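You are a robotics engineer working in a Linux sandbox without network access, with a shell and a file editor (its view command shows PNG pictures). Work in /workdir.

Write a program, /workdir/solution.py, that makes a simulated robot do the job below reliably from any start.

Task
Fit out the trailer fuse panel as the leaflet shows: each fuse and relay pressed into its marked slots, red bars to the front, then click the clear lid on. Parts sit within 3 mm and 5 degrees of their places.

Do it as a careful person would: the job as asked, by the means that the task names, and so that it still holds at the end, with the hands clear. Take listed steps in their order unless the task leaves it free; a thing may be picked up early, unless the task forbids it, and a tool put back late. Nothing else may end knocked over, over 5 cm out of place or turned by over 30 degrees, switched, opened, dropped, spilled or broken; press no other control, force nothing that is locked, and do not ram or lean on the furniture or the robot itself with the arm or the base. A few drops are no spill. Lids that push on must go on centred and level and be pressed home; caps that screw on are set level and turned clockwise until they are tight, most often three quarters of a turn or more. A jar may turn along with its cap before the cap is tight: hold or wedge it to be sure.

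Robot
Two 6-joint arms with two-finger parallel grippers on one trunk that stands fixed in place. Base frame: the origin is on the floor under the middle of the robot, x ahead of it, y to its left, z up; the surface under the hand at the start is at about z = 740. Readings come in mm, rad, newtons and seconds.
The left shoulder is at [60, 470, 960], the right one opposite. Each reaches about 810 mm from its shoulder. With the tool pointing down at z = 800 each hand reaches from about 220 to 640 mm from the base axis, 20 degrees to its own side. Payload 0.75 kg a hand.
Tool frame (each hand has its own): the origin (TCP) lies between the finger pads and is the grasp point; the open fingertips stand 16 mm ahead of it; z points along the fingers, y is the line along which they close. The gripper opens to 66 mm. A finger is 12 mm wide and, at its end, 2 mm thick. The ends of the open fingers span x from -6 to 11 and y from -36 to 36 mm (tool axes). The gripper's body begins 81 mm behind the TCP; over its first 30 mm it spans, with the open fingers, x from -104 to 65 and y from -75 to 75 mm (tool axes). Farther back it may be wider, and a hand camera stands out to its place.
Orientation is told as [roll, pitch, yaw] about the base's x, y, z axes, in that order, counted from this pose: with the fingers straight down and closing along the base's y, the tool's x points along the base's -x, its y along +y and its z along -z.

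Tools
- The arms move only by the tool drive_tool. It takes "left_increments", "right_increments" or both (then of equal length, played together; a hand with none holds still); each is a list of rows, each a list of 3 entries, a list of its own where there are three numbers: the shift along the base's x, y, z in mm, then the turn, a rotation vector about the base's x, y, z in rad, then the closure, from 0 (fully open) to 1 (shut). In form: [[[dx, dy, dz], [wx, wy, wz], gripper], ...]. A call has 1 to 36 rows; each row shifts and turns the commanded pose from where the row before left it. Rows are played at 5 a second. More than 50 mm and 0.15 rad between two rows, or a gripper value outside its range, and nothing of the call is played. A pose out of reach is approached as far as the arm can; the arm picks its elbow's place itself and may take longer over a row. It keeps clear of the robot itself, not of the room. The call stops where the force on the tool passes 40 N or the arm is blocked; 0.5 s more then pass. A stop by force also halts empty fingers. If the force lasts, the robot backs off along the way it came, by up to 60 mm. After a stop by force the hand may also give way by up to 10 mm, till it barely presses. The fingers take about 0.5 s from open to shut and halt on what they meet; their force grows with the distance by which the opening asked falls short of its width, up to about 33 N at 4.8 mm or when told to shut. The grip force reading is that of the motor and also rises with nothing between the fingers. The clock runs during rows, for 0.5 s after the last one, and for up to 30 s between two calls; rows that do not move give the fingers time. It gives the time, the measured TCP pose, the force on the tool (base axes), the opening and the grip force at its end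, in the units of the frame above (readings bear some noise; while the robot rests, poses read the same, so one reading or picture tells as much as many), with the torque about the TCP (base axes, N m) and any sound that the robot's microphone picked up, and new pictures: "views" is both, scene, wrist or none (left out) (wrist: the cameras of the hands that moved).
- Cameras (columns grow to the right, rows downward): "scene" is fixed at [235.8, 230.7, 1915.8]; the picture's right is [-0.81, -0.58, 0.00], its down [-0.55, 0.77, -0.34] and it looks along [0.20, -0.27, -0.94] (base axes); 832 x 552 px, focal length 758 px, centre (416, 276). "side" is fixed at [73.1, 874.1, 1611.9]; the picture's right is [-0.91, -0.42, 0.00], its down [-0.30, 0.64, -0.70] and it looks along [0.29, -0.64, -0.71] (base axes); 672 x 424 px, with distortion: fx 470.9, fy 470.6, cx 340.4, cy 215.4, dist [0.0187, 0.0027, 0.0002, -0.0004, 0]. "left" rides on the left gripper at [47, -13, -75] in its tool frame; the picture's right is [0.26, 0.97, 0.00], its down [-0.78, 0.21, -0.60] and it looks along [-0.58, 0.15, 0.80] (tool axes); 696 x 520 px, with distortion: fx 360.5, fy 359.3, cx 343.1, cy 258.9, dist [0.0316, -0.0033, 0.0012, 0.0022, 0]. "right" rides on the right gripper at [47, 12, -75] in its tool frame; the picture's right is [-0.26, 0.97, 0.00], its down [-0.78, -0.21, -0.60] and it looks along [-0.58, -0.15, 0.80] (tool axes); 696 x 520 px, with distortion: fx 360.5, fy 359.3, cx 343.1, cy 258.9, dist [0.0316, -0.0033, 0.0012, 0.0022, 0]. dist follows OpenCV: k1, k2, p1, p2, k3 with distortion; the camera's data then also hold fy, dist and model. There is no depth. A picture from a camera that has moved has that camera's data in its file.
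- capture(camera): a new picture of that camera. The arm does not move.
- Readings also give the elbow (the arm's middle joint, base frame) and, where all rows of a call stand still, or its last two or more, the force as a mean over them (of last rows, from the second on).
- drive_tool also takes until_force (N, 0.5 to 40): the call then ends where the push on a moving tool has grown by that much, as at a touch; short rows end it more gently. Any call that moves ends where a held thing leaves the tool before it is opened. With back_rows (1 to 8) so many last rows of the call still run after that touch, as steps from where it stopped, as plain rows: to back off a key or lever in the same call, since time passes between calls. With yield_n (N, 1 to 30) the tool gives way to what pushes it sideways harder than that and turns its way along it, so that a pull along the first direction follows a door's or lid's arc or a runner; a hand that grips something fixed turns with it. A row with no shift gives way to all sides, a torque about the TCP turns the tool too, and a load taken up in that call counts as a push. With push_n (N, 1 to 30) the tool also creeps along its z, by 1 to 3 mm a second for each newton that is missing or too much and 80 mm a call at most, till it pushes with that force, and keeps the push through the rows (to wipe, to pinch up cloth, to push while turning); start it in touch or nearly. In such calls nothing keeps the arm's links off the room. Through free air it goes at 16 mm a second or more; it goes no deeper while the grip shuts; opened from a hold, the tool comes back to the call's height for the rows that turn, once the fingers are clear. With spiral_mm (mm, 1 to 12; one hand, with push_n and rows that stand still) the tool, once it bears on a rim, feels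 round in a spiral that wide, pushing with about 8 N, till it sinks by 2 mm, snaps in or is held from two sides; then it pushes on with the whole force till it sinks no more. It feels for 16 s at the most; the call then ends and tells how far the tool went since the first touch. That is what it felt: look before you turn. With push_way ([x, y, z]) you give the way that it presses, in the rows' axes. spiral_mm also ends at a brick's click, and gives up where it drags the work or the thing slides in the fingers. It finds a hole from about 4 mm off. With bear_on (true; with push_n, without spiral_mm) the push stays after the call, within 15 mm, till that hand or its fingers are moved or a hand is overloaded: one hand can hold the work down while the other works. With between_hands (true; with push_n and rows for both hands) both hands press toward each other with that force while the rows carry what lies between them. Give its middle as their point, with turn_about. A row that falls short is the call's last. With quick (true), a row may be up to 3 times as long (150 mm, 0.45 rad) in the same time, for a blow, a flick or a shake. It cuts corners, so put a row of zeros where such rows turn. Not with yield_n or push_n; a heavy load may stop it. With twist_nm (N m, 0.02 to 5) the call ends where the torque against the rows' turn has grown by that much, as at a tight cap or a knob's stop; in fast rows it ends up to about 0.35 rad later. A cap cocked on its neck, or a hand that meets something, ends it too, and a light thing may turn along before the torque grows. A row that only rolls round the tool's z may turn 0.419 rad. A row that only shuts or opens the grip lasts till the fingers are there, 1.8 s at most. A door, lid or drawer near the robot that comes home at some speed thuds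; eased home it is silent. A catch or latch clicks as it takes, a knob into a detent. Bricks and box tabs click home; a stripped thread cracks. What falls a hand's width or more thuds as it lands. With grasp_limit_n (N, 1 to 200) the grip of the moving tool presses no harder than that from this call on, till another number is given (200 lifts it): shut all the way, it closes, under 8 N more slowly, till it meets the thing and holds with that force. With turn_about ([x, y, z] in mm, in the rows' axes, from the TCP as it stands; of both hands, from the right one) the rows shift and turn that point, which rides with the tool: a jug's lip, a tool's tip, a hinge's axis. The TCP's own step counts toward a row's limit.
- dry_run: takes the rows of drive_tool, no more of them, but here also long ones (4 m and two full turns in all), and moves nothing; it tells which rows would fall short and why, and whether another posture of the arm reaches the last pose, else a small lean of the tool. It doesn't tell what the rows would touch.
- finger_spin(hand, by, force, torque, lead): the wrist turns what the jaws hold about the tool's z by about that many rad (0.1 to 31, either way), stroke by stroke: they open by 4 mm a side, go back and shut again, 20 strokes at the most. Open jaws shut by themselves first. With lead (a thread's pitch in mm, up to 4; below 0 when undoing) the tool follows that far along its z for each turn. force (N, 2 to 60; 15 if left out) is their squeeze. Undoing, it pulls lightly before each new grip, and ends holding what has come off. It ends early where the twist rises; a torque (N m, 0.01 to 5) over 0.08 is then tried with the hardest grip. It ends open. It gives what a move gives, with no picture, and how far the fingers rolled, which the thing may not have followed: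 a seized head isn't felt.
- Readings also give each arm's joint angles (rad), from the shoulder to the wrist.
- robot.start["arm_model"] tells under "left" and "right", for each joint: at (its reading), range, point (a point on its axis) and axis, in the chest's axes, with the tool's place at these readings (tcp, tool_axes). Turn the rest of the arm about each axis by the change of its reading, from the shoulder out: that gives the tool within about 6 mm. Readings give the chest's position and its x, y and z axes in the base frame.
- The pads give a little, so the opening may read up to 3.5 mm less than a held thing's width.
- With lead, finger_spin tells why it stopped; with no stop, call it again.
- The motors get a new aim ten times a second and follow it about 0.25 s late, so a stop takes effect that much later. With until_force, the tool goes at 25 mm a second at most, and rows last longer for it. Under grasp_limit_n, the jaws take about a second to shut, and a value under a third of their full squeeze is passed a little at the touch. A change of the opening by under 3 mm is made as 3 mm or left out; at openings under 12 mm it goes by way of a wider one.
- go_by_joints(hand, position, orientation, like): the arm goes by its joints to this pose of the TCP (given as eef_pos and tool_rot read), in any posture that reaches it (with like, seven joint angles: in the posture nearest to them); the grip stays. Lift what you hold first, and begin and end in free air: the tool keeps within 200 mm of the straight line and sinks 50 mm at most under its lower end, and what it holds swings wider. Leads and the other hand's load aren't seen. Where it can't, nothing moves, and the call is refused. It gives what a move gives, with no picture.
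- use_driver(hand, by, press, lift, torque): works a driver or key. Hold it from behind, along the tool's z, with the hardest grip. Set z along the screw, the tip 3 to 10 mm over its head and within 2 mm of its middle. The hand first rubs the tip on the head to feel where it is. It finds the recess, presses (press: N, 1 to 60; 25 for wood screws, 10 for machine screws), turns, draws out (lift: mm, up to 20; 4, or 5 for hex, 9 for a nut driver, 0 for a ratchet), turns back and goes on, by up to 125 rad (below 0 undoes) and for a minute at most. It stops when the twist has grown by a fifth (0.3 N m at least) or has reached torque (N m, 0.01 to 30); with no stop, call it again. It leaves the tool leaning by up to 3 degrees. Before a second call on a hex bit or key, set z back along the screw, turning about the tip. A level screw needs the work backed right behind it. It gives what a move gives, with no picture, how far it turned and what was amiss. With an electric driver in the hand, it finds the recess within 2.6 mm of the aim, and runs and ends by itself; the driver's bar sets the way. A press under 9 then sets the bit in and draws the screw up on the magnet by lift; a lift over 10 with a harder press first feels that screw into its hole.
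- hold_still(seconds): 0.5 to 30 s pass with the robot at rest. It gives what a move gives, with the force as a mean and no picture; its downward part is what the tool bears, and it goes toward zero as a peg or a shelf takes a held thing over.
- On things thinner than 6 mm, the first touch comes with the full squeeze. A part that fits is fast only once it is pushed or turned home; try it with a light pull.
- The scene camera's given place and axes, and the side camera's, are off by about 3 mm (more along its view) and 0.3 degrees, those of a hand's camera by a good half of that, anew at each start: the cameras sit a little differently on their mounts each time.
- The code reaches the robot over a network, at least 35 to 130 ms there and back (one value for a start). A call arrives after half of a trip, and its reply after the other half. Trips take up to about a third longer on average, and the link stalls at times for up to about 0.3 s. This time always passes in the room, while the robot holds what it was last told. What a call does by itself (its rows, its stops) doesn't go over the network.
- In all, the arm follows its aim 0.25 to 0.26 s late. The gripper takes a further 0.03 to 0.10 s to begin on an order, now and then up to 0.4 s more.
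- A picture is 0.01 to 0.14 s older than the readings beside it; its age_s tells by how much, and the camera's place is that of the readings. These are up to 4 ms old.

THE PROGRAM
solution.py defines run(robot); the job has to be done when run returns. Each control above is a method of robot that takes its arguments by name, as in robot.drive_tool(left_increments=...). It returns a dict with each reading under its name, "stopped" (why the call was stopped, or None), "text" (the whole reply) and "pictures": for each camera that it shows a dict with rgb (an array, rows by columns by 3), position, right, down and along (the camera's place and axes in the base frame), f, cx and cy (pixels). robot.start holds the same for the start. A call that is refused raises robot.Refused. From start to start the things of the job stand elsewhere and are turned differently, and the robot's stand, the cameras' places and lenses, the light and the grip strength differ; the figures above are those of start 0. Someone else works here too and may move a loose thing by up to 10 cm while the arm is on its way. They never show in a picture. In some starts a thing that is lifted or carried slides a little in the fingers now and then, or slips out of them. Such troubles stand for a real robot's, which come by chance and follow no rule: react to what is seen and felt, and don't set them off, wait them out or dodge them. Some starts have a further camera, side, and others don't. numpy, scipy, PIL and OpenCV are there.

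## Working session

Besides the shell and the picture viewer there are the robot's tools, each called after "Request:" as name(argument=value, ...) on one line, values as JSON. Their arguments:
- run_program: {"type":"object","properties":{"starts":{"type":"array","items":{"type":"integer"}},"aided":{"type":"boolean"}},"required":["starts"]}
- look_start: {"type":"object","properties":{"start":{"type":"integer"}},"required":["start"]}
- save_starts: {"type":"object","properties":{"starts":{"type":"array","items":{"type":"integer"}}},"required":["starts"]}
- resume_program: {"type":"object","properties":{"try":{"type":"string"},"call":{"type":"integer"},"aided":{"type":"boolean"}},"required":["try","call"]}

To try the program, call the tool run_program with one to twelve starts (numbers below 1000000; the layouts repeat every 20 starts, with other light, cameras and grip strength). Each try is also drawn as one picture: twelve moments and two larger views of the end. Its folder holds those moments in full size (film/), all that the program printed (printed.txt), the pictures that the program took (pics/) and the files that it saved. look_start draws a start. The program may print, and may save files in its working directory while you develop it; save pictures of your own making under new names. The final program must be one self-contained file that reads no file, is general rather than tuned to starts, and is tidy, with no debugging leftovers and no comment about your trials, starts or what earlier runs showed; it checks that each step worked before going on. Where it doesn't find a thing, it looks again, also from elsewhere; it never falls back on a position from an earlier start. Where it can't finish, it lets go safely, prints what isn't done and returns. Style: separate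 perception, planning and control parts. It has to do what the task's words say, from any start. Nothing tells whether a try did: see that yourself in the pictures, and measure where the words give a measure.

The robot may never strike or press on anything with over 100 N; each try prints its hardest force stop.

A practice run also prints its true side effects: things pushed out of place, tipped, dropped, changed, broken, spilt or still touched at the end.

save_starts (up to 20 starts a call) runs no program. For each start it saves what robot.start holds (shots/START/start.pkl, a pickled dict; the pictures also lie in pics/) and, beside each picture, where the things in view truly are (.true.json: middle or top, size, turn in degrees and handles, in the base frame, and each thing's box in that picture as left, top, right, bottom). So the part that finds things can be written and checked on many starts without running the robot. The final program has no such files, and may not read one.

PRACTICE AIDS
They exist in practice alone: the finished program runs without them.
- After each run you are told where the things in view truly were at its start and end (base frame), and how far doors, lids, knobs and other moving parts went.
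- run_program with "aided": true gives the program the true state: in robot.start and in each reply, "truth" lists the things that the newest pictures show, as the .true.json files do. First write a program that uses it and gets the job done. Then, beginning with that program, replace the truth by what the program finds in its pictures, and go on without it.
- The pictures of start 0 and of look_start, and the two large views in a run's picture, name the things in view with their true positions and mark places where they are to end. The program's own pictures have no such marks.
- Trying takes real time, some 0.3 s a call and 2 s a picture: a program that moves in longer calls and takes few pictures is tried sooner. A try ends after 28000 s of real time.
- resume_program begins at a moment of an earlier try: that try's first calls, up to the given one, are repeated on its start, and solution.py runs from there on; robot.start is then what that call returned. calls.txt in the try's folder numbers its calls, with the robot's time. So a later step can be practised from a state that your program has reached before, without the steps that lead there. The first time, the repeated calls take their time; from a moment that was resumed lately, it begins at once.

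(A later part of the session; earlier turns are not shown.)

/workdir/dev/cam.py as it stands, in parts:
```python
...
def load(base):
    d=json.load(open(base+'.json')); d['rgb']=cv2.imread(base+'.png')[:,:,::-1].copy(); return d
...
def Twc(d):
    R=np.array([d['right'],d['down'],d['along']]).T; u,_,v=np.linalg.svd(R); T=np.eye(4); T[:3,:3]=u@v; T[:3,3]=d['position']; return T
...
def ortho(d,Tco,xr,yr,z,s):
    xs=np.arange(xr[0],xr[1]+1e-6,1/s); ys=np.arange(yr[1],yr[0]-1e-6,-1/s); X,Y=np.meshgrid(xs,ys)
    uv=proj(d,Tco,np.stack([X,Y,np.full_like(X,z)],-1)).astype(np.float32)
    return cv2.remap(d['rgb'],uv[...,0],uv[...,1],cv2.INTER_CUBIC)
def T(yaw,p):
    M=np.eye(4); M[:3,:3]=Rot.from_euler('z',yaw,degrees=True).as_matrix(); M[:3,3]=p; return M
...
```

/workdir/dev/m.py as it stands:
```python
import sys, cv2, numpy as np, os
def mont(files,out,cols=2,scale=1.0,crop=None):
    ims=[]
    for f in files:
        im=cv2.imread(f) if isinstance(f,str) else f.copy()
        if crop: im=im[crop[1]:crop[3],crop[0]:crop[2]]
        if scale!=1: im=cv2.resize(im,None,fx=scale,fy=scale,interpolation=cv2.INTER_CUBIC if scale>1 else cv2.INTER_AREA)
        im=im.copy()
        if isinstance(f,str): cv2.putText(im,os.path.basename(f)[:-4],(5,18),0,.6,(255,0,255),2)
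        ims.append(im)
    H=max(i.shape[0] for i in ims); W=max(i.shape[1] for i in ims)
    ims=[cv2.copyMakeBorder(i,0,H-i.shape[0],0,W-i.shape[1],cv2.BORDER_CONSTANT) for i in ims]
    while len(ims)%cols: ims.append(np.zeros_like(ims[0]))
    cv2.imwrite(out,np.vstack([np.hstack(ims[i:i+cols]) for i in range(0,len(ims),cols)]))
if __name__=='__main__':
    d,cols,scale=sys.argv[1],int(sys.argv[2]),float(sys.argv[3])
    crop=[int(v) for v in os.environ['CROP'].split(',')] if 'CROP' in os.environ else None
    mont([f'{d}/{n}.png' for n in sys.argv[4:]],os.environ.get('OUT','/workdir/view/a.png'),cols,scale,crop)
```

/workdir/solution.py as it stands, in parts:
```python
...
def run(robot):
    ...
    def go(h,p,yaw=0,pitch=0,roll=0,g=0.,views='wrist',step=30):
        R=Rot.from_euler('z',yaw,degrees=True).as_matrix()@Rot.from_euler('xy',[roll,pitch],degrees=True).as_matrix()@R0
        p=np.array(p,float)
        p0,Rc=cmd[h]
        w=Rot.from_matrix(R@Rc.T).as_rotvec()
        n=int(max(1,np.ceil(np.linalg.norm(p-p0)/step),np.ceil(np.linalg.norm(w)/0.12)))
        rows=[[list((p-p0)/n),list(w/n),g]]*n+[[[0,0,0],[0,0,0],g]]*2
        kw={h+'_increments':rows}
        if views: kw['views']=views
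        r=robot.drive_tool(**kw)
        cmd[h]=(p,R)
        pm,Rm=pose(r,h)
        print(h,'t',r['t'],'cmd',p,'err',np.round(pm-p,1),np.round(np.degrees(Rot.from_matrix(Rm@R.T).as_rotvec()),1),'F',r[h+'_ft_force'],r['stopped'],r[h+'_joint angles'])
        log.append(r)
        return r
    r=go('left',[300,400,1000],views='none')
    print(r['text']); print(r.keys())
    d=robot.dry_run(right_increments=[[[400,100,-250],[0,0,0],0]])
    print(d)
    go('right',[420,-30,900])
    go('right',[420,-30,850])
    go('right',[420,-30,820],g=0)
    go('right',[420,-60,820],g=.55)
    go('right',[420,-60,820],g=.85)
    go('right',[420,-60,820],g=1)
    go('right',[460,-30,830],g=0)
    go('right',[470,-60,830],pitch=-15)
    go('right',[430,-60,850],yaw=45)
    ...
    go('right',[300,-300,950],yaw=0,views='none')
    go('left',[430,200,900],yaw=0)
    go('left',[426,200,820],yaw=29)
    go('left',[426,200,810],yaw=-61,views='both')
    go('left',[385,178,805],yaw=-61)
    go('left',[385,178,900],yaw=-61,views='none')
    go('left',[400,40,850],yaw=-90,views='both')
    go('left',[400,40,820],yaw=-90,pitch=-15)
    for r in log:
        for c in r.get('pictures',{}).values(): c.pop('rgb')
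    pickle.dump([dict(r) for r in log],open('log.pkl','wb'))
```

View /workdir/view/a.png

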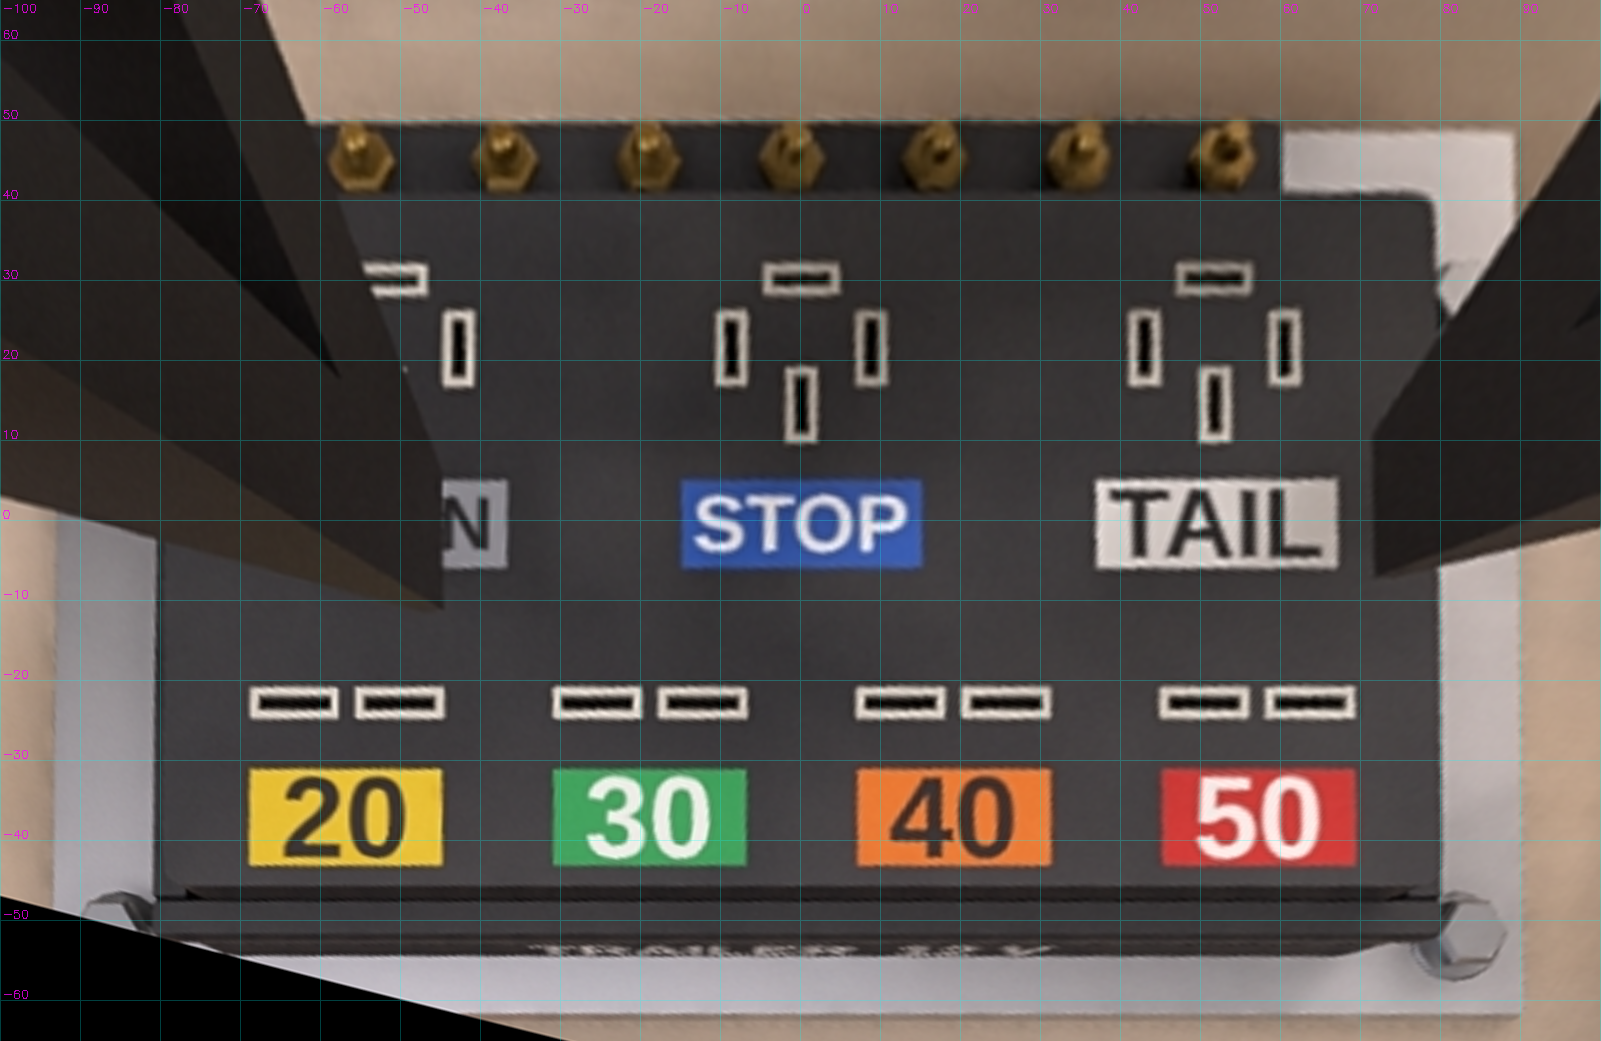

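```bash
cd /workdir; cat > dev/t2.py <<'E'
import sys; sys.path.insert(0,'/workdir/dev')
from cam import *
import time
LAB=[(-57,-35,24,12,(225,190,50)),(-19,-35,24,12,(70,165,95)),(19,-35,24,12,(225,120,50)),(57,-35,24,12,(205,60,60)),(-52,2,30,11,(130,130,140)),(0,2,30,11,(70,95,175)),(52,2,30,11,(180,175,170))]
s=4; Tm=np.full((88*s,160*s,3),55,np.uint8)
for x,y,w,h,c in LAB: cv2.rectangle(Tm,(int((x-w/2+80)*s),int((44-y-h/2)*s)),(int((x+w/2+80)*s),int((44-y+h/2)*s)),c,-1)
def feat(im):
    im=im.astype(np.float32); return np.dstack([im[...,0]-im[...,1],(im[...,0]+im[...,1])/2-im[...,2],im.mean(2)*.5])
Tm=feat(cv2.resize(Tm,(80,44),interpolation=cv2.INTER_AREA))
out={}
for st in range(20):
    best=(-1,)
    for cam in ('scene','side','left','right'):
      d=load(f'shots/{st}/pics/000_{cam}')
      if cam!='scene' and best[0]>.7: continue
      for yaw in range(-116,-63,2):
        W=T(yaw,[430,-80,770]); im=feat(ortho(d,np.linalg.inv(Twc(d))@W,(-300,300),(-200,220),0,.5))
        r=cv2.matchTemplate(im,Tm,cv2.TM_CCOEFF_NORMED); _,m,_,l=cv2.minMaxLoc(r)
        if m>best[0]: best=(m,yaw,(W@[-300+(l[0]+39.5)*2,220-(l[1]+21.5)*2,0,1])[:2],cam)
    m,yaw,p,cam=best; out[st]=(p,yaw)
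    t=json.load(open(f'shots/{st}/pics/000_scene.true.json'))['things']
    S={'L':np.array([60,470]),'R':np.array([60,-470])}
    W=T(yaw,[*p,770])
    def dd(q): return '%3.0f/%3.0f'%tuple(np.linalg.norm(np.array(q[:2])-S[k]) for k in 'LR')
    rel=[x['centre'] for x in t if 'plug-in' in x['name']]; fu=[x['centre'] for x in t if 'maxi' in x['name']]; lid=[x['centre'] for x in t if 'lid' in x['name']][0]
    lf=[x for x in t if 'panel leaflet' in x['name']]
    print(st,'%.2f'%m,cam[:2],np.round(p),yaw,'| TURN',dd(W@[-52,24,0,1]),'TAIL',dd(W@[52,24,0,1]),'20',dd(W@[-57,-21,0,1]),'50',dd(W@[57,-21,0,1]),'| relfar',dd(rel[1]),'| f40',dd(fu[2]),'f30',dd(fu[1]),'lid',dd(lid), np.round((np.linalg.inv(W)@[*lf[0]['centre'],1])[:2]) if lf else '')
pickle.dump(out,open('dev/panels.pkl','wb'))
E
time python3 dev/t2.py
```

```text
0 0.84 sc [551. -31.] -90 | TURN 683/712 TAIL 756/644 20 647/683 50 730/606 | relfar 847/579 | f40 681/851 f30 551/784 lid 591/577 
1 0.77 sc [455. -75.] -90 | TURN 647/613 TAIL 729/541 20 615/587 50 709/504 | relfar 848/475 | f40 519/668 f30 460/582 lid 644/437 
2 0.73 sc [403. -87.] -90 | TURN 624/569 TAIL 711/494 20 595/545 50 693/458 | relfar 836/369 | f40 496/752 f30 409/674 lid 583/449 [-111.  203.]
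3 0.75 sc [449. -33.] -90 | TURN 612/640 TAIL 692/565 20 578/616 50 670/529 | relfar 824/506 | f40 501/842 f30 437/725 lid 525/528 [ 56. 233.]
4 0.81 sc [451.  23.] -90 | TURN 573/685 TAIL 649/606 20 538/663 50 625/572 | relfar 765/459 | f40 463/835 f30 426/709 lid 521/527 [130. 222.]
5 0.79 sc [ 453. -179.] -90 | TURN 728/540 TAIL 816/481 20 699/509 50 798/439 | relfar 931/365 | f40 607/615 f30 506/564 lid 702/378 
6 0.82 sc [497. -29.] -90 | TURN 642/675 TAIL 718/603 20 607/649 50 694/566 | relfar 834/511 | f40 563/776 f30 453/706 lid 541/568 
7 0.82 sc [397. -29.] -90 | TURN 575/611 TAIL 659/531 20 543/590 50 640/497 | relfar 757/400 | f40 518/774 f30 449/669 lid 532/495 [-110.  251.]
8 0.81 sc [ 401. -123.] -90 | TURN 653/541 TAIL 741/469 20 624/515 50 724/432 | relfar 911/379 | f40 543/661 f30 414/661 lid 569/445 [-43. 256.]
9 0.79 sc [449.  19.] -90 | TURN 574/681 TAIL 651/601 20 539/658 50 627/567 | relfar 726/493 | f40 475/836 f30 379/750 lid 533/522 [-109.  234.]
10 0.79 sc [453. -85.] -90 | TURN 653/604 TAIL 736/534 20 622/578 50 716/496 | relfar 866/486 | f40 577/737 f30 461/683 lid 591/475 [-11. 229.]
11 0.83 sc [391. -93.] -90 | TURN 622/557 TAIL 710/481 20 593/533 50 693/446 | relfar 871/417 | f40 531/677 f30 439/618 lid 612/402 [-39. 267.]
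12 0.83 si [451. -33.] -90 | TURN 613/641 TAIL 693/566 20 579/617 50 671/530 | relfar 795/454 | f40 460/747 f30 353/702 lid 560/512 [-55. 227.]
13 0.77 sc [ 405. -181.] -90 | TURN 704/502 TAIL 794/439 20 677/474 50 779/398 | relfar 963/339 | f40 657/696 f30 565/605 lid 708/320 [ 78. 253.]
14 0.80 sc [ 501. -181.] -90 | TURN 758/577 TAIL 843/522 20 727/544 50 823/480 | relfar 987/481 | f40 687/687 f30 565/631 lid 747/394 
15 0.82 sc [443. -27.] -90 | TURN 603/641 TAIL 683/564 20 570/617 50 662/529 | relfar 774/424 | f40 453/768 f30 407/660 lid 553/507 [-108.  240.]
16 0.85 sc [399.  23.] -90 | TURN 536/655 TAIL 617/571 20 503/635 50 596/540 | relfar 770/491 | f40 428/835 f30 320/771 lid 521/505 
17 0.83 si [501. -79.] -90 | TURN 681/642 TAIL 760/575 20 647/614 50 737/537 | relfar 903/467 | f40 573/846 f30 523/717 lid 628/486 [  4. 260.]
18 0.85 si [501. -25.] -90 | TURN 642/681 TAIL 718/609 20 607/655 50 694/572 | relfar 824/454 | f40 503/802 f30 401/726 lid 538/560 
19 0.81 si [505. -31.] -90 | TURN 649/679 TAIL 725/608 20 614/653 50 701/571 | relfar 788/485 | f40 513/755 f30 443/657 lid 600/530 
real	0m12.574s
user	0m10.625s
sys	0m1.676s
```

```bash
cd /workdir; cat > dev/t3.py <<'E'
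import sys; sys.path.insert(0,'/workdir/dev')
from cam import *
import re
np.set_printoptions(precision=3,suppress=True,linewidth=200)
R0=np.diag([-1.,1,-1])
def geom(m,chest=np.array([0,0,960.])):
    P=np.array(m['point'])+chest; A=np.array(m['axis']); return P,A
for s in (0,1,2,3,7):
  d=pickle.load(open(f'shots/{s}/start.pkl','rb'))
  for h in ('left','right'):
    m=d['arm_model'][h]; P,A=geom(m); idx=[0,1,3,4,5,6]
    # bring the model to its zero posture
    P=P[idx].copy();A=A[idx].copy(); at=np.array(m['at'])[idx]; tcp=np.array(m['tcp'])+[0,0,960]; Rt=np.array(m['tool_axes']).T
    for j in range(6):
        R=Rot.from_rotvec(-at[j]*A[j]/np.linalg.norm(A[j])).as_matrix()
        P[j+1:]=(P[j+1:]-P[j])@R.T+P[j]; A[j+1:]=A[j+1:]@R.T; tcp=R@(tcp-P[j])+P[j]; Rt=R@Rt
    if s in(0,3): print(s,h,np.round(P,1).tolist(),np.round(A,3).tolist(),tcp,np.round(Rt,3).tolist(),m['range'])
    else: print(s,h,tcp)
E
python3 dev/t3.py
```

```text
0 left [[60.0, 470.0, 911.9], [60.0, 470.0, 960.0], [119.6, 470.0, 1260.0], [119.6, 470.0, 1460.0], [119.6, 470.0, 1560.0], [119.5, 470.0, 1664.7]] [[0.0, 0.0, -1.0], [0.0, 1.0, 0.0], [0.0, 1.0, -0.0], [-0.0, 0.0, -1.0], [0.0, 1.0, -0.0], [-0.0, -0.0, -1.0]] [ 119.442  470.002 1759.637] [[1.0, 0.001, -0.001], [-0.001, 1.0, 0.0], [0.001, -0.0, 1.0]] [[-3.05433, 3.05433], [-1.81514, 1.22173], [0.0, 0.0], [0.03491, 3.10669], [-3.05433, 3.05433], [-1.8326, 2.19911], [-3.05433, 3.05433]]
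0 right [[60.0, -470.0, 912.0], [60.0, -470.0, 960.0], [119.5, -470.0, 1260.0], [119.5, -470.0, 1460.1], [119.6, -470.0, 1560.1], [119.6, -470.1, 1664.8]] [[0.0, 0.0, 1.0], [-0.0, 1.0, 0.0], [-0.0, 1.0, 0.0], [-0.0, -0.0, 1.0], [-0.0, 1.0, -0.0], [0.0, 0.0, 1.0]] [ 119.535 -470.031 1759.833] [[1.0, -0.001, -0.001], [0.001, 1.0, 0.0], [0.001, -0.0, 1.0]] [[-3.05433, 3.05433], [-1.81514, 1.22173], [0.0, 0.0], [0.03491, 3.10669], [-3.05433, 3.05433], [-1.8326, 2.19911], [-3.05433, 3.05433]]
1 left [ 119.511  470.012 1759.733]
1 right [ 119.486 -470.024 1759.794]
2 left [ 119.662  469.954 1759.751]
2 right [ 119.505 -470.003 1759.777]
3 left [[60.0, 470.0, 912.0], [60.0, 470.0, 960.0], [119.5, 470.0, 1260.0], [119.5, 470.0, 1460.0], [119.5, 470.0, 1560.0], [119.5, 470.0, 1664.7]] [[0.0, 0.0, -1.0], [0.0, 1.0, 0.0], [0.0, 1.0, -0.0], [0.0, 0.0, -1.0], [0.0, 1.0, 0.0], [0.0, -0.0, -1.0]] [ 119.359  470.055 1759.738] [[1.0, 0.001, -0.001], [-0.001, 1.0, 0.0], [0.001, -0.0, 1.0]] [[-3.05433, 3.05433], [-1.81514, 1.22173], [0.0, 0.0], [0.03491, 3.10669], [-3.05433, 3.05433], [-1.8326, 2.19911], [-3.05433, 3.05433]]
3 right [[60.0, -470.0, 911.9], [60.0, -470.0, 960.0], [119.5, -470.0, 1260.0], [119.5, -470.0, 1460.0], [119.6, -470.1, 1560.0], [119.5, -470.1, 1664.7]] [[0.0, 0.0, 1.0], [-0.0, 1.0, 0.0], [-0.0, 1.0, -0.0], [0.0, 0.0, 1.0], [-0.0, 1.0, 0.0], [0.0, -0.0, 1.0]] [ 119.559 -470.039 1759.753] [[1.0, -0.001, -0.001], [0.001, 1.0, -0.0], [0.001, 0.0, 1.0]] [[-3.05433, 3.05433], [-1.81514, 1.22173], [0.0, 0.0], [0.03491, 3.10669], [-3.05433, 3.05433], [-1.8326, 2.19911], [-3.05433, 3.05433]]
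7 left [ 119.372  470.001 1759.781]
7 right [ 119.382 -470.03  1759.815]
```

```bash
cd /workdir; cat > dev/kin.py <<'E'
import numpy as np
from scipy.spatial.transform import Rotation as Rot
R0=np.diag([-1.,1,-1])
SH={'left':np.array([60,470,960.]),'right':np.array([60,-470,960.])}
A,U,Fo,TL=59.55,300.,300.,199.75
def rz(a): c,s=np.cos(a),np.sin(a); return np.array([[c,-s,0],[s,c,0],[0,0,1.]])
def ry(a): c,s=np.cos(a),np.sin(a); return np.array([[c,0,s],[0,1,0],[-s,0,c]])
def fk(h,q,jac=False):
    R1=rz(q[0]); R2=R1@ry(q[1]); e=SH[h]+R2@[A,0,U]; R3=R2@ry(q[2]); w=e+R3@[0,0,Fo]; R4=R3@rz(q[3]); R5=R4@ry(q[4]); R6=R5@rz(q[5]); p=w+R6@[0,0,TL]
    if not jac: return p,R6
    ax=[R1[:,2],R1[:,1],R1[:,1],R3[:,2],R4[:,1],R5[:,2]]; pt=[SH[h],SH[h],e,w,w,w]
    return p,R6,np.array([np.r_[np.cross(a,p-o),a] for a,o in zip(ax,pt)]).T
def ik(h,p,R):
    w=p-TL*R[:,2]-SH[h]; q0=np.arctan2(w[1],w[0]); r=np.hypot(w[0],w[1]); L=np.hypot(A,U); al=np.arctan2(A,U); D=np.hypot(r,w[2])
    c=(D*D-L*L-Fo*Fo)/(2*L*Fo)
    if abs(c)>1: return None
    b=np.arccos(c); q1=np.arctan2(r,w[2])-np.arctan2(Fo*np.sin(b),L+Fo*c)-al; q2=b+al
    M=(rz(q0)@ry(q1+q2)).T@R
    q4=np.arccos(np.clip(M[2,2],-1,1)); q3=np.arctan2(M[1,2],M[0,2]); q5=np.arctan2(M[2,1],-M[2,0])
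    return np.array([q0,q1,q2,q3,q4,q5])
def pose(r,h): return np.array(r[h+'_eef_pos'],float), Rot.from_euler('xyz',r[h+'_tool_rot']).as_matrix()@R0
def qread(r,h):
    q=np.array(r[h+'_joint angles'])[[0,1,3,4,5,6]]
    return q*([-1,1,1,-1,1,-1] if h=='left' else 1)
E
cat > dev/t4.py <<'E'
import sys; sys.path.insert(0,'/workdir/dev')
from kin import *
import pickle,re
np.set_printoptions(precision=3,suppress=True,linewidth=200)
log=pickle.load(open('runs/003_start3/log.pkl','rb'))
calls=[('left',[300,400,1000],0,0)]
src=open('runs/003_start3/solution.py').read()
seq=[]
def go(h,p,yaw=0,pitch=0,roll=0,**k): seq.append((h,np.array(p,float),Rot.from_euler('z',yaw,degrees=True).as_matrix()@Rot.from_euler('xy',[roll,pitch],degrees=True).as_matrix()@R0))
go('left',[300,400,1000])
body=src[src.index("    go('right',[420,-30,900])"):src.index("    for r in log")]
import textwrap; exec(textwrap.dedent(body))
E=[];Tq=[]
for (h,pc,Rc),r in zip(seq,log):
    p,R=pose(r,h); q=ik(h,p,R); qr=qread(r,h); qc=ik(h,pc,Rc); _,_,J=fk(h,q,True); J=J.copy(); J[:3]/=1000
    tau=J.T@np.r_[r[h+'_mean force'] if h+'_mean force' in r else r[h+'_ft_force'],r[h+'_torque']]
    print(h[0],'ik-read',np.round((q-qr)*1e3).astype(int),'cmd-q',np.round((qc-(q+qr)/2)*1e3,1),'tau',np.round(tau,2))
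    E.append(qc-(q+qr)/2);Tq.append(tau)
E=np.array(E);Tq=np.array(Tq)
for j in range(6): print(j,np.polyfit(E[:,j],Tq[:,j],1),np.corrcoef(E[:,j],Tq[:,j])[0,1])
E
python3 dev/t4.py
```

```text
l ik-read [ 0  0  2 -2 -1 -1] cmd-q [ -2.8  -1.1  11.6  10.8 -10.2  -5.4] tau [-0.03 -0.1  -1.04 -0.06 -0.59 -0.06]
r ik-read [ 0 -1  3 -1 -3  2] cmd-q [  0.   17.6 -41.9  -1.4  23.3   3. ] tau [0.03 0.71 1.24 0.04 0.96 0.06]
r ik-read [ 0  1  0 -1 -1  2] cmd-q [  0.1  25.5 -32.8  -2.4  18.9   3.2] tau [-0.01 -0.85 -0.68  0.   -0.22  0.02]
r ik-read [ 0  0 -1  0  0  1] cmd-q [  0.3  20.1 -25.2  -3.   11.3   3.6] tau [ 0.19 -0.77 -0.68  0.04 -0.26 -0.  ]
r ik-read [ 0 -1  0 -1  0  4] cmd-q [  4.2  -6.4 -23.9  -6.7  13.    2.4] tau [ 0.09 -0.26 -1.78  0.06 -1.41  0.06]
r ik-read [ 0  0  2  1 -1  1] cmd-q [  4.3  -4.7 -24.9  -5.3  11.9   6.8] tau [-0.05  0.14 -1.01  0.01 -0.91 -0.03]
r ik-read [ 1  0  1 -2 -1  2] cmd-q [  3.9  -4.8 -24.2  -6.2   2.8   6.5] tau [-0.05  0.64  0.07 -0.03 -0.25  0.  ]
r ik-read [-1 -2  3  0 -2  1] cmd-q [  0.4  29.8 -70.4  -5.2  32.6  -0.4] tau [0.12 0.6  1.55 0.09 1.57 0.05]
r ik-read [ 0  0  1  0 -1  0] cmd-q [  9.5 -12.  -22.2 -12.1  14.6  15.4] tau [ 0.03 -0.05 -1.7  -0.11 -1.36 -0.04]
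r ik-read [-1  0  0 -1 -1  0] cmd-q [  3.9   5.1 -23.8 -15.7  -0.1   4.4] tau [-0.01  0.67  1.66 -0.04  1.17  0.02]
r ik-read [ 0  1 -2  1  0  1] cmd-q [ 10.3 -16.3  21.  -19.4 -39.4   2.8] tau [-0.11  1.06  2.19  0.    1.68  0.07]
r ik-read [ 1  0 -1  0 -1  1] cmd-q [  6.7 -29.8   9.6 -17.3 -30.6  13.7] tau [-0.4  -0.04 -1.63  0.03 -1.33 -0.01]Traceback (most recent call last):
  File "/workdir/dev/t4.py", line 17, in <module>
    print(h[0],'ik-read',np.round((q-qr)*1e3).astype(int),'cmd-q',np.round((qc-(q+qr)/2)*1e3,1),'tau',np.round(tau,2))
                                                                            ~~^~~~~~~~~
TypeError: unsupported operand type(s) for -: 'NoneType' and 'float'
```

```bash
cd /workdir; sed -i "s/    tau=J.T/    if qc is None: continue\n    tau=J.T/; s/print(h\[0\],'ik-read'.*/print(h[0],np.round(qc,2),'cmd-q',np.round((qc-qr)*1e3,1),'tau',np.round(tau[:3],2),r[h+'_torque'])/" dev/t4.py; python3 dev/t4.py | tail -48
```

```text
r [ 0.86  0.9   0.84  0.    1.4  -0.71] cmd-q [ 10.3 -15.8  20.  -19.  -39.6   3.5] tau [-0.11  1.06  2.19] [0.07, -0.03, -0.07]
r [ 0.8   0.75  1.16  0.29  0.99 -0.9 ] cmd-q [  6.9 -29.8   9.1 -17.  -30.9  14.1] tau [-0.4  -0.04 -1.63] [-0.03, 0.01, 0.02]
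r [0.6  0.49 1.56 0.   1.1  0.6 ] cmd-q [-14.7   7.7 -40.2  19.   53.1 -10.7] tau [ 0.16 -0.03 -1.43] [-0.06, 0.06, 0.07]
r [0.6  0.55 1.59 0.   0.99 0.83] cmd-q [-14.7  36.6 -44.8  33.   48.7 -31.9] tau [-0.04 -0.57 -0.55] [-0.03, 0.07, 0.03]
r [0.71 0.47 1.8  0.   0.88 0.94] cmd-q [-13.6   7.5 -30.7  44.   38.8 -37.7] tau [-0.12  0.06 -1.47] [0.01, 0.03, 0.02]
r [0.51 0.71 1.34 0.   1.09 0.73] cmd-q [-12.8  29.9 -62.5  30.   60.2 -28.9] tau [-0.09  0.35  1.54] [-0.02, -0.04, -0.07]
r [0.62 0.31 1.7  0.   1.13 0.62] cmd-q [ -3.6  11.3 -27.6  19.   43.9 -17.6] tau [-0.05 -0.04 -1.35] [-0.01, -0.04, -0.02]
r [1.11 0.73 1.17 0.   1.25 1.11] cmd-q [-16.5  25.7 -61.2  38.   49.1 -23.5] tau [0.07 0.7  1.73] [0.01, 0.03, 0.02]
r [ 1.11  0.73  1.17  0.    1.25 -0.31] cmd-q [  5.5  25.7 -61.2 -33.   51.1  16.7] tau [0.03 0.66 1.62] [0.09, 0.03, -0.06]
r [ 1.11  0.75  1.19  0.    1.2  -0.31] cmd-q [  7.5  31.4 -48.3 -33.   52.5  17.7] tau [ 0.16 -0.95 -0.78] [-0.07, 0.01, -0.02]
r [ 1.11  0.75  1.19  0.    1.2  -0.31] cmd-q [  7.5  31.4 -50.3 -33.   52.5  17.7] tau [ 0.18 -0.75 -0.7 ] [-0.04, 0.0, 0.0]
r [ 1.1   0.75  1.19  0.    1.2  -0.31] cmd-q [  5.8  31.  -53.4 -33.   54.   16. ] tau [ 0.11 -0.4   0.07] [-0.01, -0.05, -0.03]
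r [ 1.1   0.76  1.18  0.    1.2  -0.31] cmd-q [  6.1  29.7 -56.5 -33.   55.4  16.4] tau [ 0.25 -0.04  0.81] [0.04, -0.07, -0.03]
r [ 1.1   0.76  1.18  0.    1.2  -0.31] cmd-q [  4.4  29.4 -59.7 -33.   54.9  16.7] tau [0.11 0.19 1.02] [0.01, -0.08, -0.07]
r [ 1.1   0.76  1.18  0.    1.21 -0.32] cmd-q [  5.7  31.  -62.8 -33.   56.4  17. ] tau [0.06 0.19 0.88] [-0.01, -0.05, -0.04]
r [ 1.1   0.76  1.17  0.    1.21 -0.32] cmd-q [  4.   30.7 -64.  -33.   55.9  16.3] tau [0.25 0.5  1.66] [0.04, -0.03, -0.05]
r [ 1.1   0.76  1.17  0.    1.21 -0.32] cmd-q [  6.4  31.4 -66.2 -33.   55.4  16.6] tau [0.02 0.63 1.98] [0.02, -0.01, -0.05]
r [ 1.09  0.76  1.17  0.    1.21 -0.32] cmd-q [  4.7  33.1 -69.4 -33.   55.9  15. ] tau [0.01 0.52 1.85] [0.03, -0.06, -0.05]
r [ 1.09  0.77  1.16  0.    1.21 -0.32] cmd-q [  6.   30.8 -63.6 -33.   51.4  17.3] tau [0.1  0.53 1.73] [-0.02, -0.03, -0.06]
r [ 1.09  0.77  1.16  0.    1.21 -0.32] cmd-q [  4.3  32.5 -66.9 -33.   53.   15.6] tau [0.17 0.42 1.75] [0.01, -0.02, -0.06]
r [ 1.09  0.77  1.16  0.    1.22 -0.33] cmd-q [  2.7  29.2 -61.1 -33.   51.5  14. ] tau [0.23 0.61 1.88] [0.04, -0.08, -0.05]
r [ 1.09  0.77  1.15  0.    1.22 -0.33] cmd-q [  5.   29.  -62.4 -33.   53.1  15.3] tau [0.1  0.58 1.86] [0.05, -0.07, -0.06]
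r [ 1.09  0.77  1.15  0.    1.22 -0.33] cmd-q [  5.   29.  -62.4 -33.   53.1  15.3] tau [0.15 0.62 1.83] [0.03, -0.03, -0.07]
r [ 1.09  0.77  1.16  0.    1.22 -0.33] cmd-q [  6.7  27.2 -59.1 -33.   51.5  17. ] tau [0.19 0.52 1.71] [0.04, -0.02, -0.04]
r [ 1.09  0.77  1.16  0.    1.21 -0.32] cmd-q [  8.3  25.5 -54.9 -33.   50.   18.6] tau [0.03 0.2  0.96] [-0.04, -0.03, -0.03]
r [ 1.09  0.77  1.16  0.    1.21 -0.32] cmd-q [ 10.   23.8 -51.6 -33.   50.4  20.3] tau [ 0.06 -0.4  -0.25] [-0.07, 0.03, 0.02]
r [ 1.09  0.76  1.17  0.    1.21 -0.32] cmd-q [ 11.7  22.1 -48.4 -33.   49.9  22. ] tau [-0.04 -0.45 -0.7 ] [-0.05, 0.02, 0.02]
r [ 1.1   0.76  1.17  0.    1.21 -0.32] cmd-q [ 13.4  20.4 -46.2 -33.   48.4  23.6] tau [-0.21 -0.81 -0.8 ] [-0.01, 0.03, 0.01]
r [ 1.1   0.76  1.17  0.    1.21 -0.32] cmd-q [ 15.   18.7 -47.  -33.   50.9  25.3] tau [-0.03 -0.67 -1.28] [-0.07, -0.02, 0.02]
r [ 1.1   0.76  1.18  0.    1.21 -0.32] cmd-q [ 16.7  17.  -50.8 -33.   54.4  27. ] tau [-0.11 -0.6  -1.21] [-0.08, 0.04, 0.01]
r [ 1.1   0.76  1.18  0.    1.2  -0.31] cmd-q [ 16.4  15.4 -49.7 -33.   52.9  28.7] tau [ 0.11 -0.58 -1.37] [-0.07, -0.03, 0.05]
r [ 1.1   0.76  1.18  0.    1.2  -0.31] cmd-q [ 15.1  13.7 -49.5 -33.   51.4  28.4] tau [-0.24 -0.32 -1.42] [-0.05, 0.01, 0.06]
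r [ 1.1   0.75  1.19  0.    1.2  -0.31] cmd-q [ 16.8  12.  -48.4 -33.   52.   30. ] tau [-0.14 -0.46 -1.47] [-0.01, 0.01, 0.05]
r [ 1.11  0.75  1.19  0.    1.2  -0.31] cmd-q [ 16.5  10.4 -50.3 -33.   53.5  30.7] tau [-0.17 -0.05 -1.38] [-0.09, 0.01, 0.04]
r [ 0.62 -0.14  2.11  0.    1.18  0.62] cmd-q [-15.7  33.6 -23.2  19.   27.2 -15.7] tau [ 0.01 -0.12 -1.13] [0.09, -0.02, 0.02]
l [-0.63  0.43  1.51  0.    1.2  -0.63] cmd-q [ -5.4  18.9 -26.4   9.    3.1 -10.4] tau [0.02 0.43 1.59] [-0.06, -0.02, -0.05]
l [-0.64  0.54  1.62  0.    0.98 -1.14] cmd-q [ -1.6  22.7 -19.3  -5.   11.2  -1.7] tau [ 0.   -0.66 -0.51] [0.0, 0.07, -0.03]
l [-0.64  0.56  1.63  0.    0.96  0.43] cmd-q [ -5.6  13.4 -13.2  26.  -12.5 -17.9] tau [-0.08 -0.04  0.87] [-0.03, 0.01, 0.04]
l [-0.73  0.52  1.72  0.    0.9   0.33] cmd-q [-15.  -16.    3.8  30.  -14.2 -41.3] tau [-0.08  0.2  -1.3 ] [0.04, -0.01, -0.1]
l [-0.73  0.36  1.62  0.    1.16  0.33] cmd-q [-15.  -13.3  -8.2  28.  -15.9 -30.3] tau [0.09 0.71 0.39] [-0.05, -0.05, -0.03]
l [-0.9   0.81  1.02  0.    1.32  0.67] cmd-q [ -7.8   7.1  -5.7  23.  -30.8  -8. ] tau [-0.17  0.72  1.78] [-0.06, 0.01, 0.09]
l [-0.84  0.71  1.33 -0.22  0.92  0.85] cmd-q [ -5.7 -23.7  11.9  23.4 -33.6 -17.2] tau [ 0.18  0.2  -1.48] [0.05, 0.03, 0.02]
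0 [-1.227  0.024] -0.08664540877848215
1 [-3.65   0.124] -0.11598793945989706
2 [-22.155  -0.745] -0.3889151801241857
3 [-0.287 -0.003] -0.12608474920527898
4 [ 5.161 -0.039] 0.1608367684541583
5 [-0.069  0.012] -0.02905181584679523
```

```bash
cd /workdir; cat > dev/trk.py <<'E'
import numpy as np, cv2
from scipy.spatial.transform import Rotation as Rot
def frame(R=np.eye(3),p=(0,0,0)):
    T=np.eye(4); T[:3,:3]=R; T[:3,3]=p; return T
def inv(T): return frame(T[:3,:3].T,-T[:3,:3].T@T[:3,3])
def app(T,P): return np.asarray(P,float)@T[:3,:3].T+T[:3,3]
def expm(x): return frame(Rot.from_rotvec(x[3:]).as_matrix(),x[:3])
def logm(T): return np.r_[T[:3,3],Rot.from_matrix(T[:3,:3]).as_rotvec()]
class View:
    def __init__(s,d):
        s.rgb=d['rgb']; s.img=d['rgb'].astype(np.float32); s.f=np.array([d['f'],d.get('fy',d['f'])]); s.c=np.array([d['cx'],d['cy']]); s.k=np.array(d.get('dist',np.zeros(5)),float)
        u,_,v=np.linalg.svd(np.array([d['right'],d['down'],d['along']]).T); s.pose=frame(u@v,d['position'])
    def project(s,P):
        z=np.maximum(P[...,2],1.); x,y=P[...,0]/z,P[...,1]/z; r2=np.minimum(x*x+y*y,4); k=s.k; g=1+r2*(k[0]+r2*k[1])
        return np.stack([x*g+2*k[2]*x*y+k[3]*(r2+2*x*x),y*g+k[2]*(r2+2*y*y)+2*k[3]*x*y],-1)*s.f+s.c
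    def sample(s,uv,img=None):
        sh=uv.shape[:-1]; m=uv.reshape(sh[0],-1,2).astype(np.float32)
        return cv2.remap(s.img if img is None else img,m,None,cv2.INTER_LINEAR,borderMode=cv2.BORDER_REPLICATE).reshape(*sh,3)
class Edges:
    def __init__(s): s.rows=[]
    def line(s,a,b,across,faces,steps=((0,None),),gap=2.5,trim=1.,tag=0):
        a,b=np.array(a,float),np.array(b,float); L=np.linalg.norm(b-a); t=(b-a)/L; n=max(1,int(round((L-2*trim)/gap)))
        pos=np.zeros(4); col=np.zeros((4,3))
        for i,(p,c) in enumerate(steps):
            pos[i]=p
            if c is not None: col[i]=c
        for u in trim+(np.arange(n)+.5)/n*(L-2*trim): s.rows.append((a+t*u,t,np.array(across,float),np.array([faces[0],faces[-1]],float),pos,col,tag))
    def rect(s,x,y,w,h,z,contrast,tag=0,trim=1.):
        for ax,sg in ((0,1),(0,-1),(1,1),(1,-1)):
            n=np.zeros(3); n[ax]=sg; t=np.zeros(3); t[1-ax]=1; m=np.array([x,y,z])+n*(w,h)[ax]/2; l=(h,w)[ax]/2
            s.line(m-t*l,m+t*l,-n,[(0,0,1)],((0,contrast),),tag=tag,trim=trim)
    def slot(s,x,y,w,h,tag=0):
        for ax in (0,1):
            n=np.eye(3)[ax]; t=np.eye(3)[1-ax]; m=np.array([x,y,0.]); l=(h,w)[ax]/2-1; d=(w,h)[ax]/2; W=np.ones(3)
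            s.line(m-t*l,m+t*l,n,[(0,0,1)],((-d,W*.8),(1-d,-W),(d-1,W),(d,-W*.8)),trim=.3,tag=tag)
    def box(s,lo,hi,tag=0,skip=(),trim=1.5,gap=2.5):
        lo,hi=np.array(lo,float),np.array(hi,float)
        for ax in range(3):
            i,j=(ax+1)%3,(ax+2)%3
            for si in (-1,1):
                for sj in (-1,1):
                    a=lo.copy(); a[i]=(lo,hi)[si>0][i]; a[j]=(lo,hi)[sj>0][j]; b=a.copy(); b[ax]=hi[ax]
                    if ax<2 and ('bottom' in skip and a[2]==lo[2] or 'top' in skip and a[2]==hi[2]) or ax==2 and 'sides' in skip: continue
                    n1,n2=np.eye(3)[i]*si,np.eye(3)[j]*sj; s.line(a,b,-n1-n2,[n1,n2],trim=trim,tag=tag,gap=gap)
    def done(s):
        s.P,s.t,s.n,s.faces,s.pos,s.col,s.tag=[np.array(c) for c in zip(*s.rows)]; return s
def measure(v,E,T,reach,keep=None):
    eye=inv(T)[:3,3]; ray=eye-E.P; ray/=np.linalg.norm(ray,axis=1)[:,None]
    C=app(T,E.P); uv=v.project(C); H,W=v.img.shape[:2]
    ok=(np.einsum('nij,nj->ni',E.faces,ray).max(1)>.08)&(C[:,2]>15)&(uv>6).all(1)&(uv<[W-7,H-7]).all(1)
    if keep is not None: ok&=keep
    i=np.flatnonzero(ok)
    if len(i)==0: return i,np.zeros((0,2)),np.zeros(0),np.zeros(0),np.zeros((0,2))
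    uv=uv[i]; t=v.project(app(T,E.P[i]+.5*E.t[i]))-uv; tl=np.linalg.norm(t,axis=1)*2; t/=np.maximum(tl[:,None]/2,1e-6); n=t[:,::-1]*[1,-1]
    sc=np.einsum('ni,ni->n',v.project(app(T,E.P[i]+.5*E.n[i]))-uv,n)*2; n*=np.where(sc<0,-1,1)[:,None]; sc=np.abs(sc)
    sh=np.arange(-reach-1,reach+1.01,.5); resp=np.zeros((len(i),len(sh),3),np.float32); col=E.col[i]; known=np.abs(col[:,0]).sum(1)>0; multi=np.abs(col[:,1]).sum(1)>0
    sm=cv2.GaussianBlur(v.img,(0,0),.7)
    for k in range(4):
        m=np.arange(len(i)) if k==0 else np.flatnonzero(multi)
        if len(m)==0: break
        d=sh[None,:]+(E.pos[i[m],k]*sc[m])[:,None]; base=uv[m,None]+d[...,None]*n[m,None]; g=0
        for a in (-.6,0,.6):
            o=(t[m]*(a*np.minimum(tl[m],3))[:,None])[:,None]; g=g+v.sample(base+o+.75*n[m,None],sm)-v.sample(base+o-.75*n[m,None],sm)
        resp[m]+=g/3*np.where(multi[m],col[m,k,0]/3.6,1)[:,None,None]
    mag=np.linalg.norm(resp,axis=2); u=col[:,0]/np.maximum(np.linalg.norm(col[:,0],axis=1),1e-6)[:,None]; pr=np.einsum('nsc,nc->ns',resp,u)
    S=np.where(known[:,None],np.maximum(pr,0)*(np.maximum(pr,0)/(mag+1e-3))**4,mag)
    peak=(S[:,1:-1]>=S[:,:-2])&(S[:,1:-1]>S[:,2:])&(S[:,1:-1]>6)
    sco=np.where(peak,np.sqrt(S[:,1:-1])*np.exp(-.5*(sh[1:-1]/(.7*reach))**2),0); j=sco.argmax(1)+1; r=np.arange(len(i))
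    a,b,c=S[r,j-1],S[r,j],S[r,j+1]; off=sh[j]+.25*(a-c)/np.minimum(a-2*b+c,-1e-6)
    w=np.where(sco.max(1)>0,np.minimum(b/25,1),0); off=np.where(w>0,off,0)
    return i,n,off,w,uv
def fit(v,E,T0,sigma,reaches=(8,5,3,2,2),keep=None,start=None):
    T=(T0 if start is None else start).copy(); L=np.diag(1/np.asarray(sigma,float)**2)
    for reach in reaches:
        i,n,off,w,uv=measure(v,E,T,reach,keep); tgt=uv+n*off[:,None]; P=E.P[i]
        for it in range(4):
            u0=v.project(app(T,P)); r=np.einsum('ni,ni->n',tgt-u0,n)
            J=np.stack([np.einsum('ni,ni->n',v.project(app(T@expm(np.eye(6)[k]*e),P))-u0,n)/e for k,e in enumerate([.05]*3+[.001]*3)],1)
            s=max(.5,reach*.25); W=w/(1+(r/s)**2)**2/(2*s)**2
            Hm=J.T@(J*W[:,None])+L; T=T@expm(np.linalg.solve(Hm,J.T@(W*r)-L@logm(inv(T0)@T)))
    return T,dict(i=i,r=r,w=w,uv=uv,tgt=tgt,n=n,cov=np.linalg.inv(Hm),good=(w>0)&(np.abs(r)<1))
def overlay(v,res,s=2,im=None):
    im=cv2.resize(v.rgb[:,:,::-1],None,fx=s,fy=s,interpolation=cv2.INTER_CUBIC) if im is None else im
    for p,g in zip(res['uv'],res['good']): cv2.circle(im,tuple(np.round(((p+.5)*s-.5)*16).astype(int).tolist()),18,(0,255,0) if g else (255,0,255),-1,cv2.LINE_AA,4)
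    return im
TOP=np.array([60,60,62])
def panel(q=None):
    q=dict(fy=-20.7,fl=-35,rl=2,ry=23.7,fx=6.6,rx=8.7,rb=8.6,rf=7,**(q or {}))
    E=Edges()
    for k,(x,c) in enumerate(zip((-57,-19,19,57),((232,195,52),(68,168,94),(234,124,52),(214,58,58)))):
        E.rect(x,q['fl'],24,12,0,np.array(c)-TOP,tag=k)
        for m,sx in enumerate((-1,1)): E.slot(x+sx*q['fx'],q['fy'],11,3.9,tag=10+2*k+m)
    for k,(x,c) in enumerate(zip((-52,0,52),((140,140,150),(58,92,180),(220,215,212)))):
        E.rect(x,q['rl'],30,11,0,np.array(c)-TOP,tag=4+k)
        for m,(dx,dy,w,h) in enumerate(((-q['rx'],0,3.9,9.4),(q['rx'],0,3.9,9.4),(0,-q['rf'],3.9,9.4),(0,q['rb'],9.4,3.9))): E.slot(x+dx,q['ry']+dy,w,h,tag=20+4*k+m)
    return E.done()
E
cat > dev/t5.py <<'E'
import sys; sys.path.insert(0,'/workdir/dev')
from trk import *
import cam, pickle
from scipy.optimize import least_squares
np.set_printoptions(precision=2,suppress=True,linewidth=200)
E=panel(); v=View(cam.load('runs/003_start3/pics/005_right')); M=np.load('dev/M005.npy')@frame(p=(0,-2.2,0))
W=v.pose@M; out=[]
for n in ['003_right','005_right','006_right','007_right','008_right','010_right','011_right','012_right','013_right','015_right','016_right','017_right','024_right','063_left','064_left']:
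    v=View(cam.load('runs/003_start3/pics/'+n)); best=None
    T0=inv(v.pose)@W
    for dx in range(-15,16,5):
      for dy in range(-15,16,5):
        if best and best[0]>.6: continue
        T,res=fit(v,E,T0@frame(p=(dx,dy,0)),[10]*3+[.1]*3,reaches=(10,6,4,2)); sc=res['good'].mean()
        if best is None or sc>best[0]: best=(sc,T)
    T,res=fit(v,E,best[1],[10]*3+[.1]*3,reaches=(3,2,2)); Wn=v.pose@T
    print(n,res['good'].sum(),len(res['i']),'rms %.2f'%np.sqrt(np.mean(res['r'][res['good']]**2)),Wn[:3,3],Rot.from_matrix(Wn[:3,:3]).as_euler('xyz',degrees=True),np.sqrt(np.diag(res['cov']))*[1,1,1,57,57,57])
    out.append((n,T,res))
pickle.dump(out,open('dev/o5.pkl','wb'))
E
time python3 dev/t5.py
```

```text
003_right 267 274 rms 0.30 [441.61 -28.11 772.77] [ -1.51   2.   -90.96] [0.07 0.09 0.25 0.44 0.3  0.09]
005_right 169 274 rms 0.29 [442.96 -26.95 773.02] [ -1.95   2.22 -91.21] [0.17 0.31 0.64 0.92 0.5  0.17]
006_right 233 274 rms 0.29 [443.93 -30.67 772.45] [ -1.52   2.07 -91.41] [0.05 0.07 0.14 0.23 0.19 0.08]
007_right 157 262 rms 0.25 [445.44 -31.38 773.72] [ -1.24   2.06 -91.71] [0.06 0.08 0.19 0.33 0.25 0.1 ]
008_right 151 262 rms 0.25 [445.39 -31.21 773.55] [ -1.39   1.94 -91.74] [0.06 0.07 0.14 0.26 0.14 0.07]
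010_right 159 260 rms 0.25 [445.4  -31.33 773.84] [ -1.42   1.83 -91.78] [0.06 0.08 0.19 0.27 0.22 0.09]
011_right 136 205 rms 0.29 [444.17 -26.73 773.54] [ -1.37   1.94 -91.07] [0.14 0.09 0.36 0.99 0.35 0.1 ]
012_right 80 105 rms 0.25 [444.1  -30.88 774.71] [ -0.66   2.93 -91.21] [0.17 0.13 0.33 0.55 0.27 0.14]
013_right 218 274 rms 0.27 [445.71 -31.15 773.89] [ -1.53   1.8  -91.56] [0.07 0.09 0.22 0.42 0.22 0.08]
015_right 238 255 rms 0.25 [447.34 -31.04 773.13] [ -1.83   1.87 -91.3 ] [0.07 0.05 0.22 0.35 0.22 0.06]
016_right 144 177 rms 0.42 [449.75 -31.58 773.72] [  1.09   2.71 -91.57] [0.23 0.08 0.34 0.34 0.29 0.1 ]
017_right 192 274 rms 0.26 [449.04 -25.89 773.39] [ -2.9    1.79 -90.5 ] [0.13 0.06 0.37 1.13 0.38 0.08]
024_right 266 274 rms 0.32 [441.06 -34.42 767.3 ] [ -1.6    1.57 -91.64] [0.1  0.39 0.27 0.2  0.16 0.18]
063_left 256 274 rms 0.29 [450.96 -25.34 771.09] [ -1.02  -0.32 -86.98] [0.24 0.12 0.34 0.26 0.2  0.09]
064_left 91 274 rms 0.46 [454.08 -26.22 769.54] [ -4.25  -0.35 -91.59] [0.51 0.29 0.38 0.26 0.21 0.19]
real	0m12.933s
user	0m12.770s
sys	0m0.178s
```

```bash
cd /workdir; cat > dev/t6.py <<'E'
import sys; sys.path.insert(0,'/workdir/dev')
from trk import *
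import trk, cam, pickle
from m import mont
from scipy.optimize import least_squares
np.set_printoptions(precision=2,suppress=True,linewidth=200)
o=pickle.load(open('dev/o5.pkl','rb')); E=panel()
use=[x for x in o if x[0] in ('003_right','006_right','007_right','010_right','013_right','015_right','024_right','063_left','012_right')]
V=[View(cam.load('runs/003_start3/pics/'+x[0])) for x in use]
# unknown: per view pose, per (tag, edge direction) shift along the across direction
def key(k):
    t=E.tag[k]; n=tuple(np.round(E.n[k]).astype(int).tolist())
    if t<4: return ('fl',n)
    if t<7: return ('rl',n)
    if t<20: return ('fs',(t-10)%2,n)
    return ('rs',(t-20)%4,n)
keys=sorted(set(key(k) for k in range(len(E.P))),key=str); kid=np.array([keys.index(key(k)) for k in range(len(E.P))])
def res(x):
    out=[]; P=E.P+E.n*x[:len(keys)][kid][:,None]; P=P.copy(); isr=(E.tag>=20)|((E.tag>=4)&(E.tag<7)); cx=np.where(E.tag>=20,(E.tag-20)//4-1,E.tag-5); P[:,0]+=np.where(isr,cx*x[len(keys)],0)
    for j,(v,(n,T,r)) in enumerate(zip(V,use)):
        g=r['good']; T2=T@expm(x[len(keys)+1+6*j:][:6]); out.append(np.einsum('ni,ni->n',r['tgt'][g]-v.project(app(T2,P[r['i'][g]])),r['n'][g]))
    out.append(x[:len(keys)]*.3)
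    return np.concatenate(out)
s=least_squares(res,np.zeros(len(keys)+1+6*len(V)),loss='soft_l1',f_scale=.3)
for k,d in zip(keys,s.x): print(k,'%.2f'%d)
print('pitch',s.x[len(keys)],np.std(s.fun))
ims=[overlay(View(cam.load('runs/003_start3/pics/'+n)),r,1.15)[:380] for n,T,r in o if n in('005_right','011_right','017_right','064_left')]
mont(ims,'view/a.png',2)
E
python3 dev/t6.py
```

```text
('fl', (-1, 0, 0)) -0.04
('fl', (0, -1, 0)) 0.12
('fl', (0, 1, 0)) -0.31
('fl', (1, 0, 0)) -0.07
('fs', np.int64(0), (0, 1, 0)) -0.12
('fs', np.int64(0), (1, 0, 0)) 0.00
('fs', np.int64(1), (0, 1, 0)) -0.12
('fs', np.int64(1), (1, 0, 0)) -0.02
('rl', (-1, 0, 0)) -0.04
('rl', (0, -1, 0)) 0.09
('rl', (0, 1, 0)) -0.26
('rl', (1, 0, 0)) -0.10
('rs', np.int64(0), (0, 1, 0)) 0.40
('rs', np.int64(0), (1, 0, 0)) -0.10
('rs', np.int64(1), (0, 1, 0)) 0.42
('rs', np.int64(1), (1, 0, 0)) 0.09
('rs', np.int64(2), (0, 1, 0)) 0.21
('rs', np.int64(2), (1, 0, 0)) -0.00
('rs', np.int64(3), (0, 1, 0)) 0.65
('rs', np.int64(3), (1, 0, 0)) 0.01
pitch 0.010241330080948147 0.18257401898547115
```

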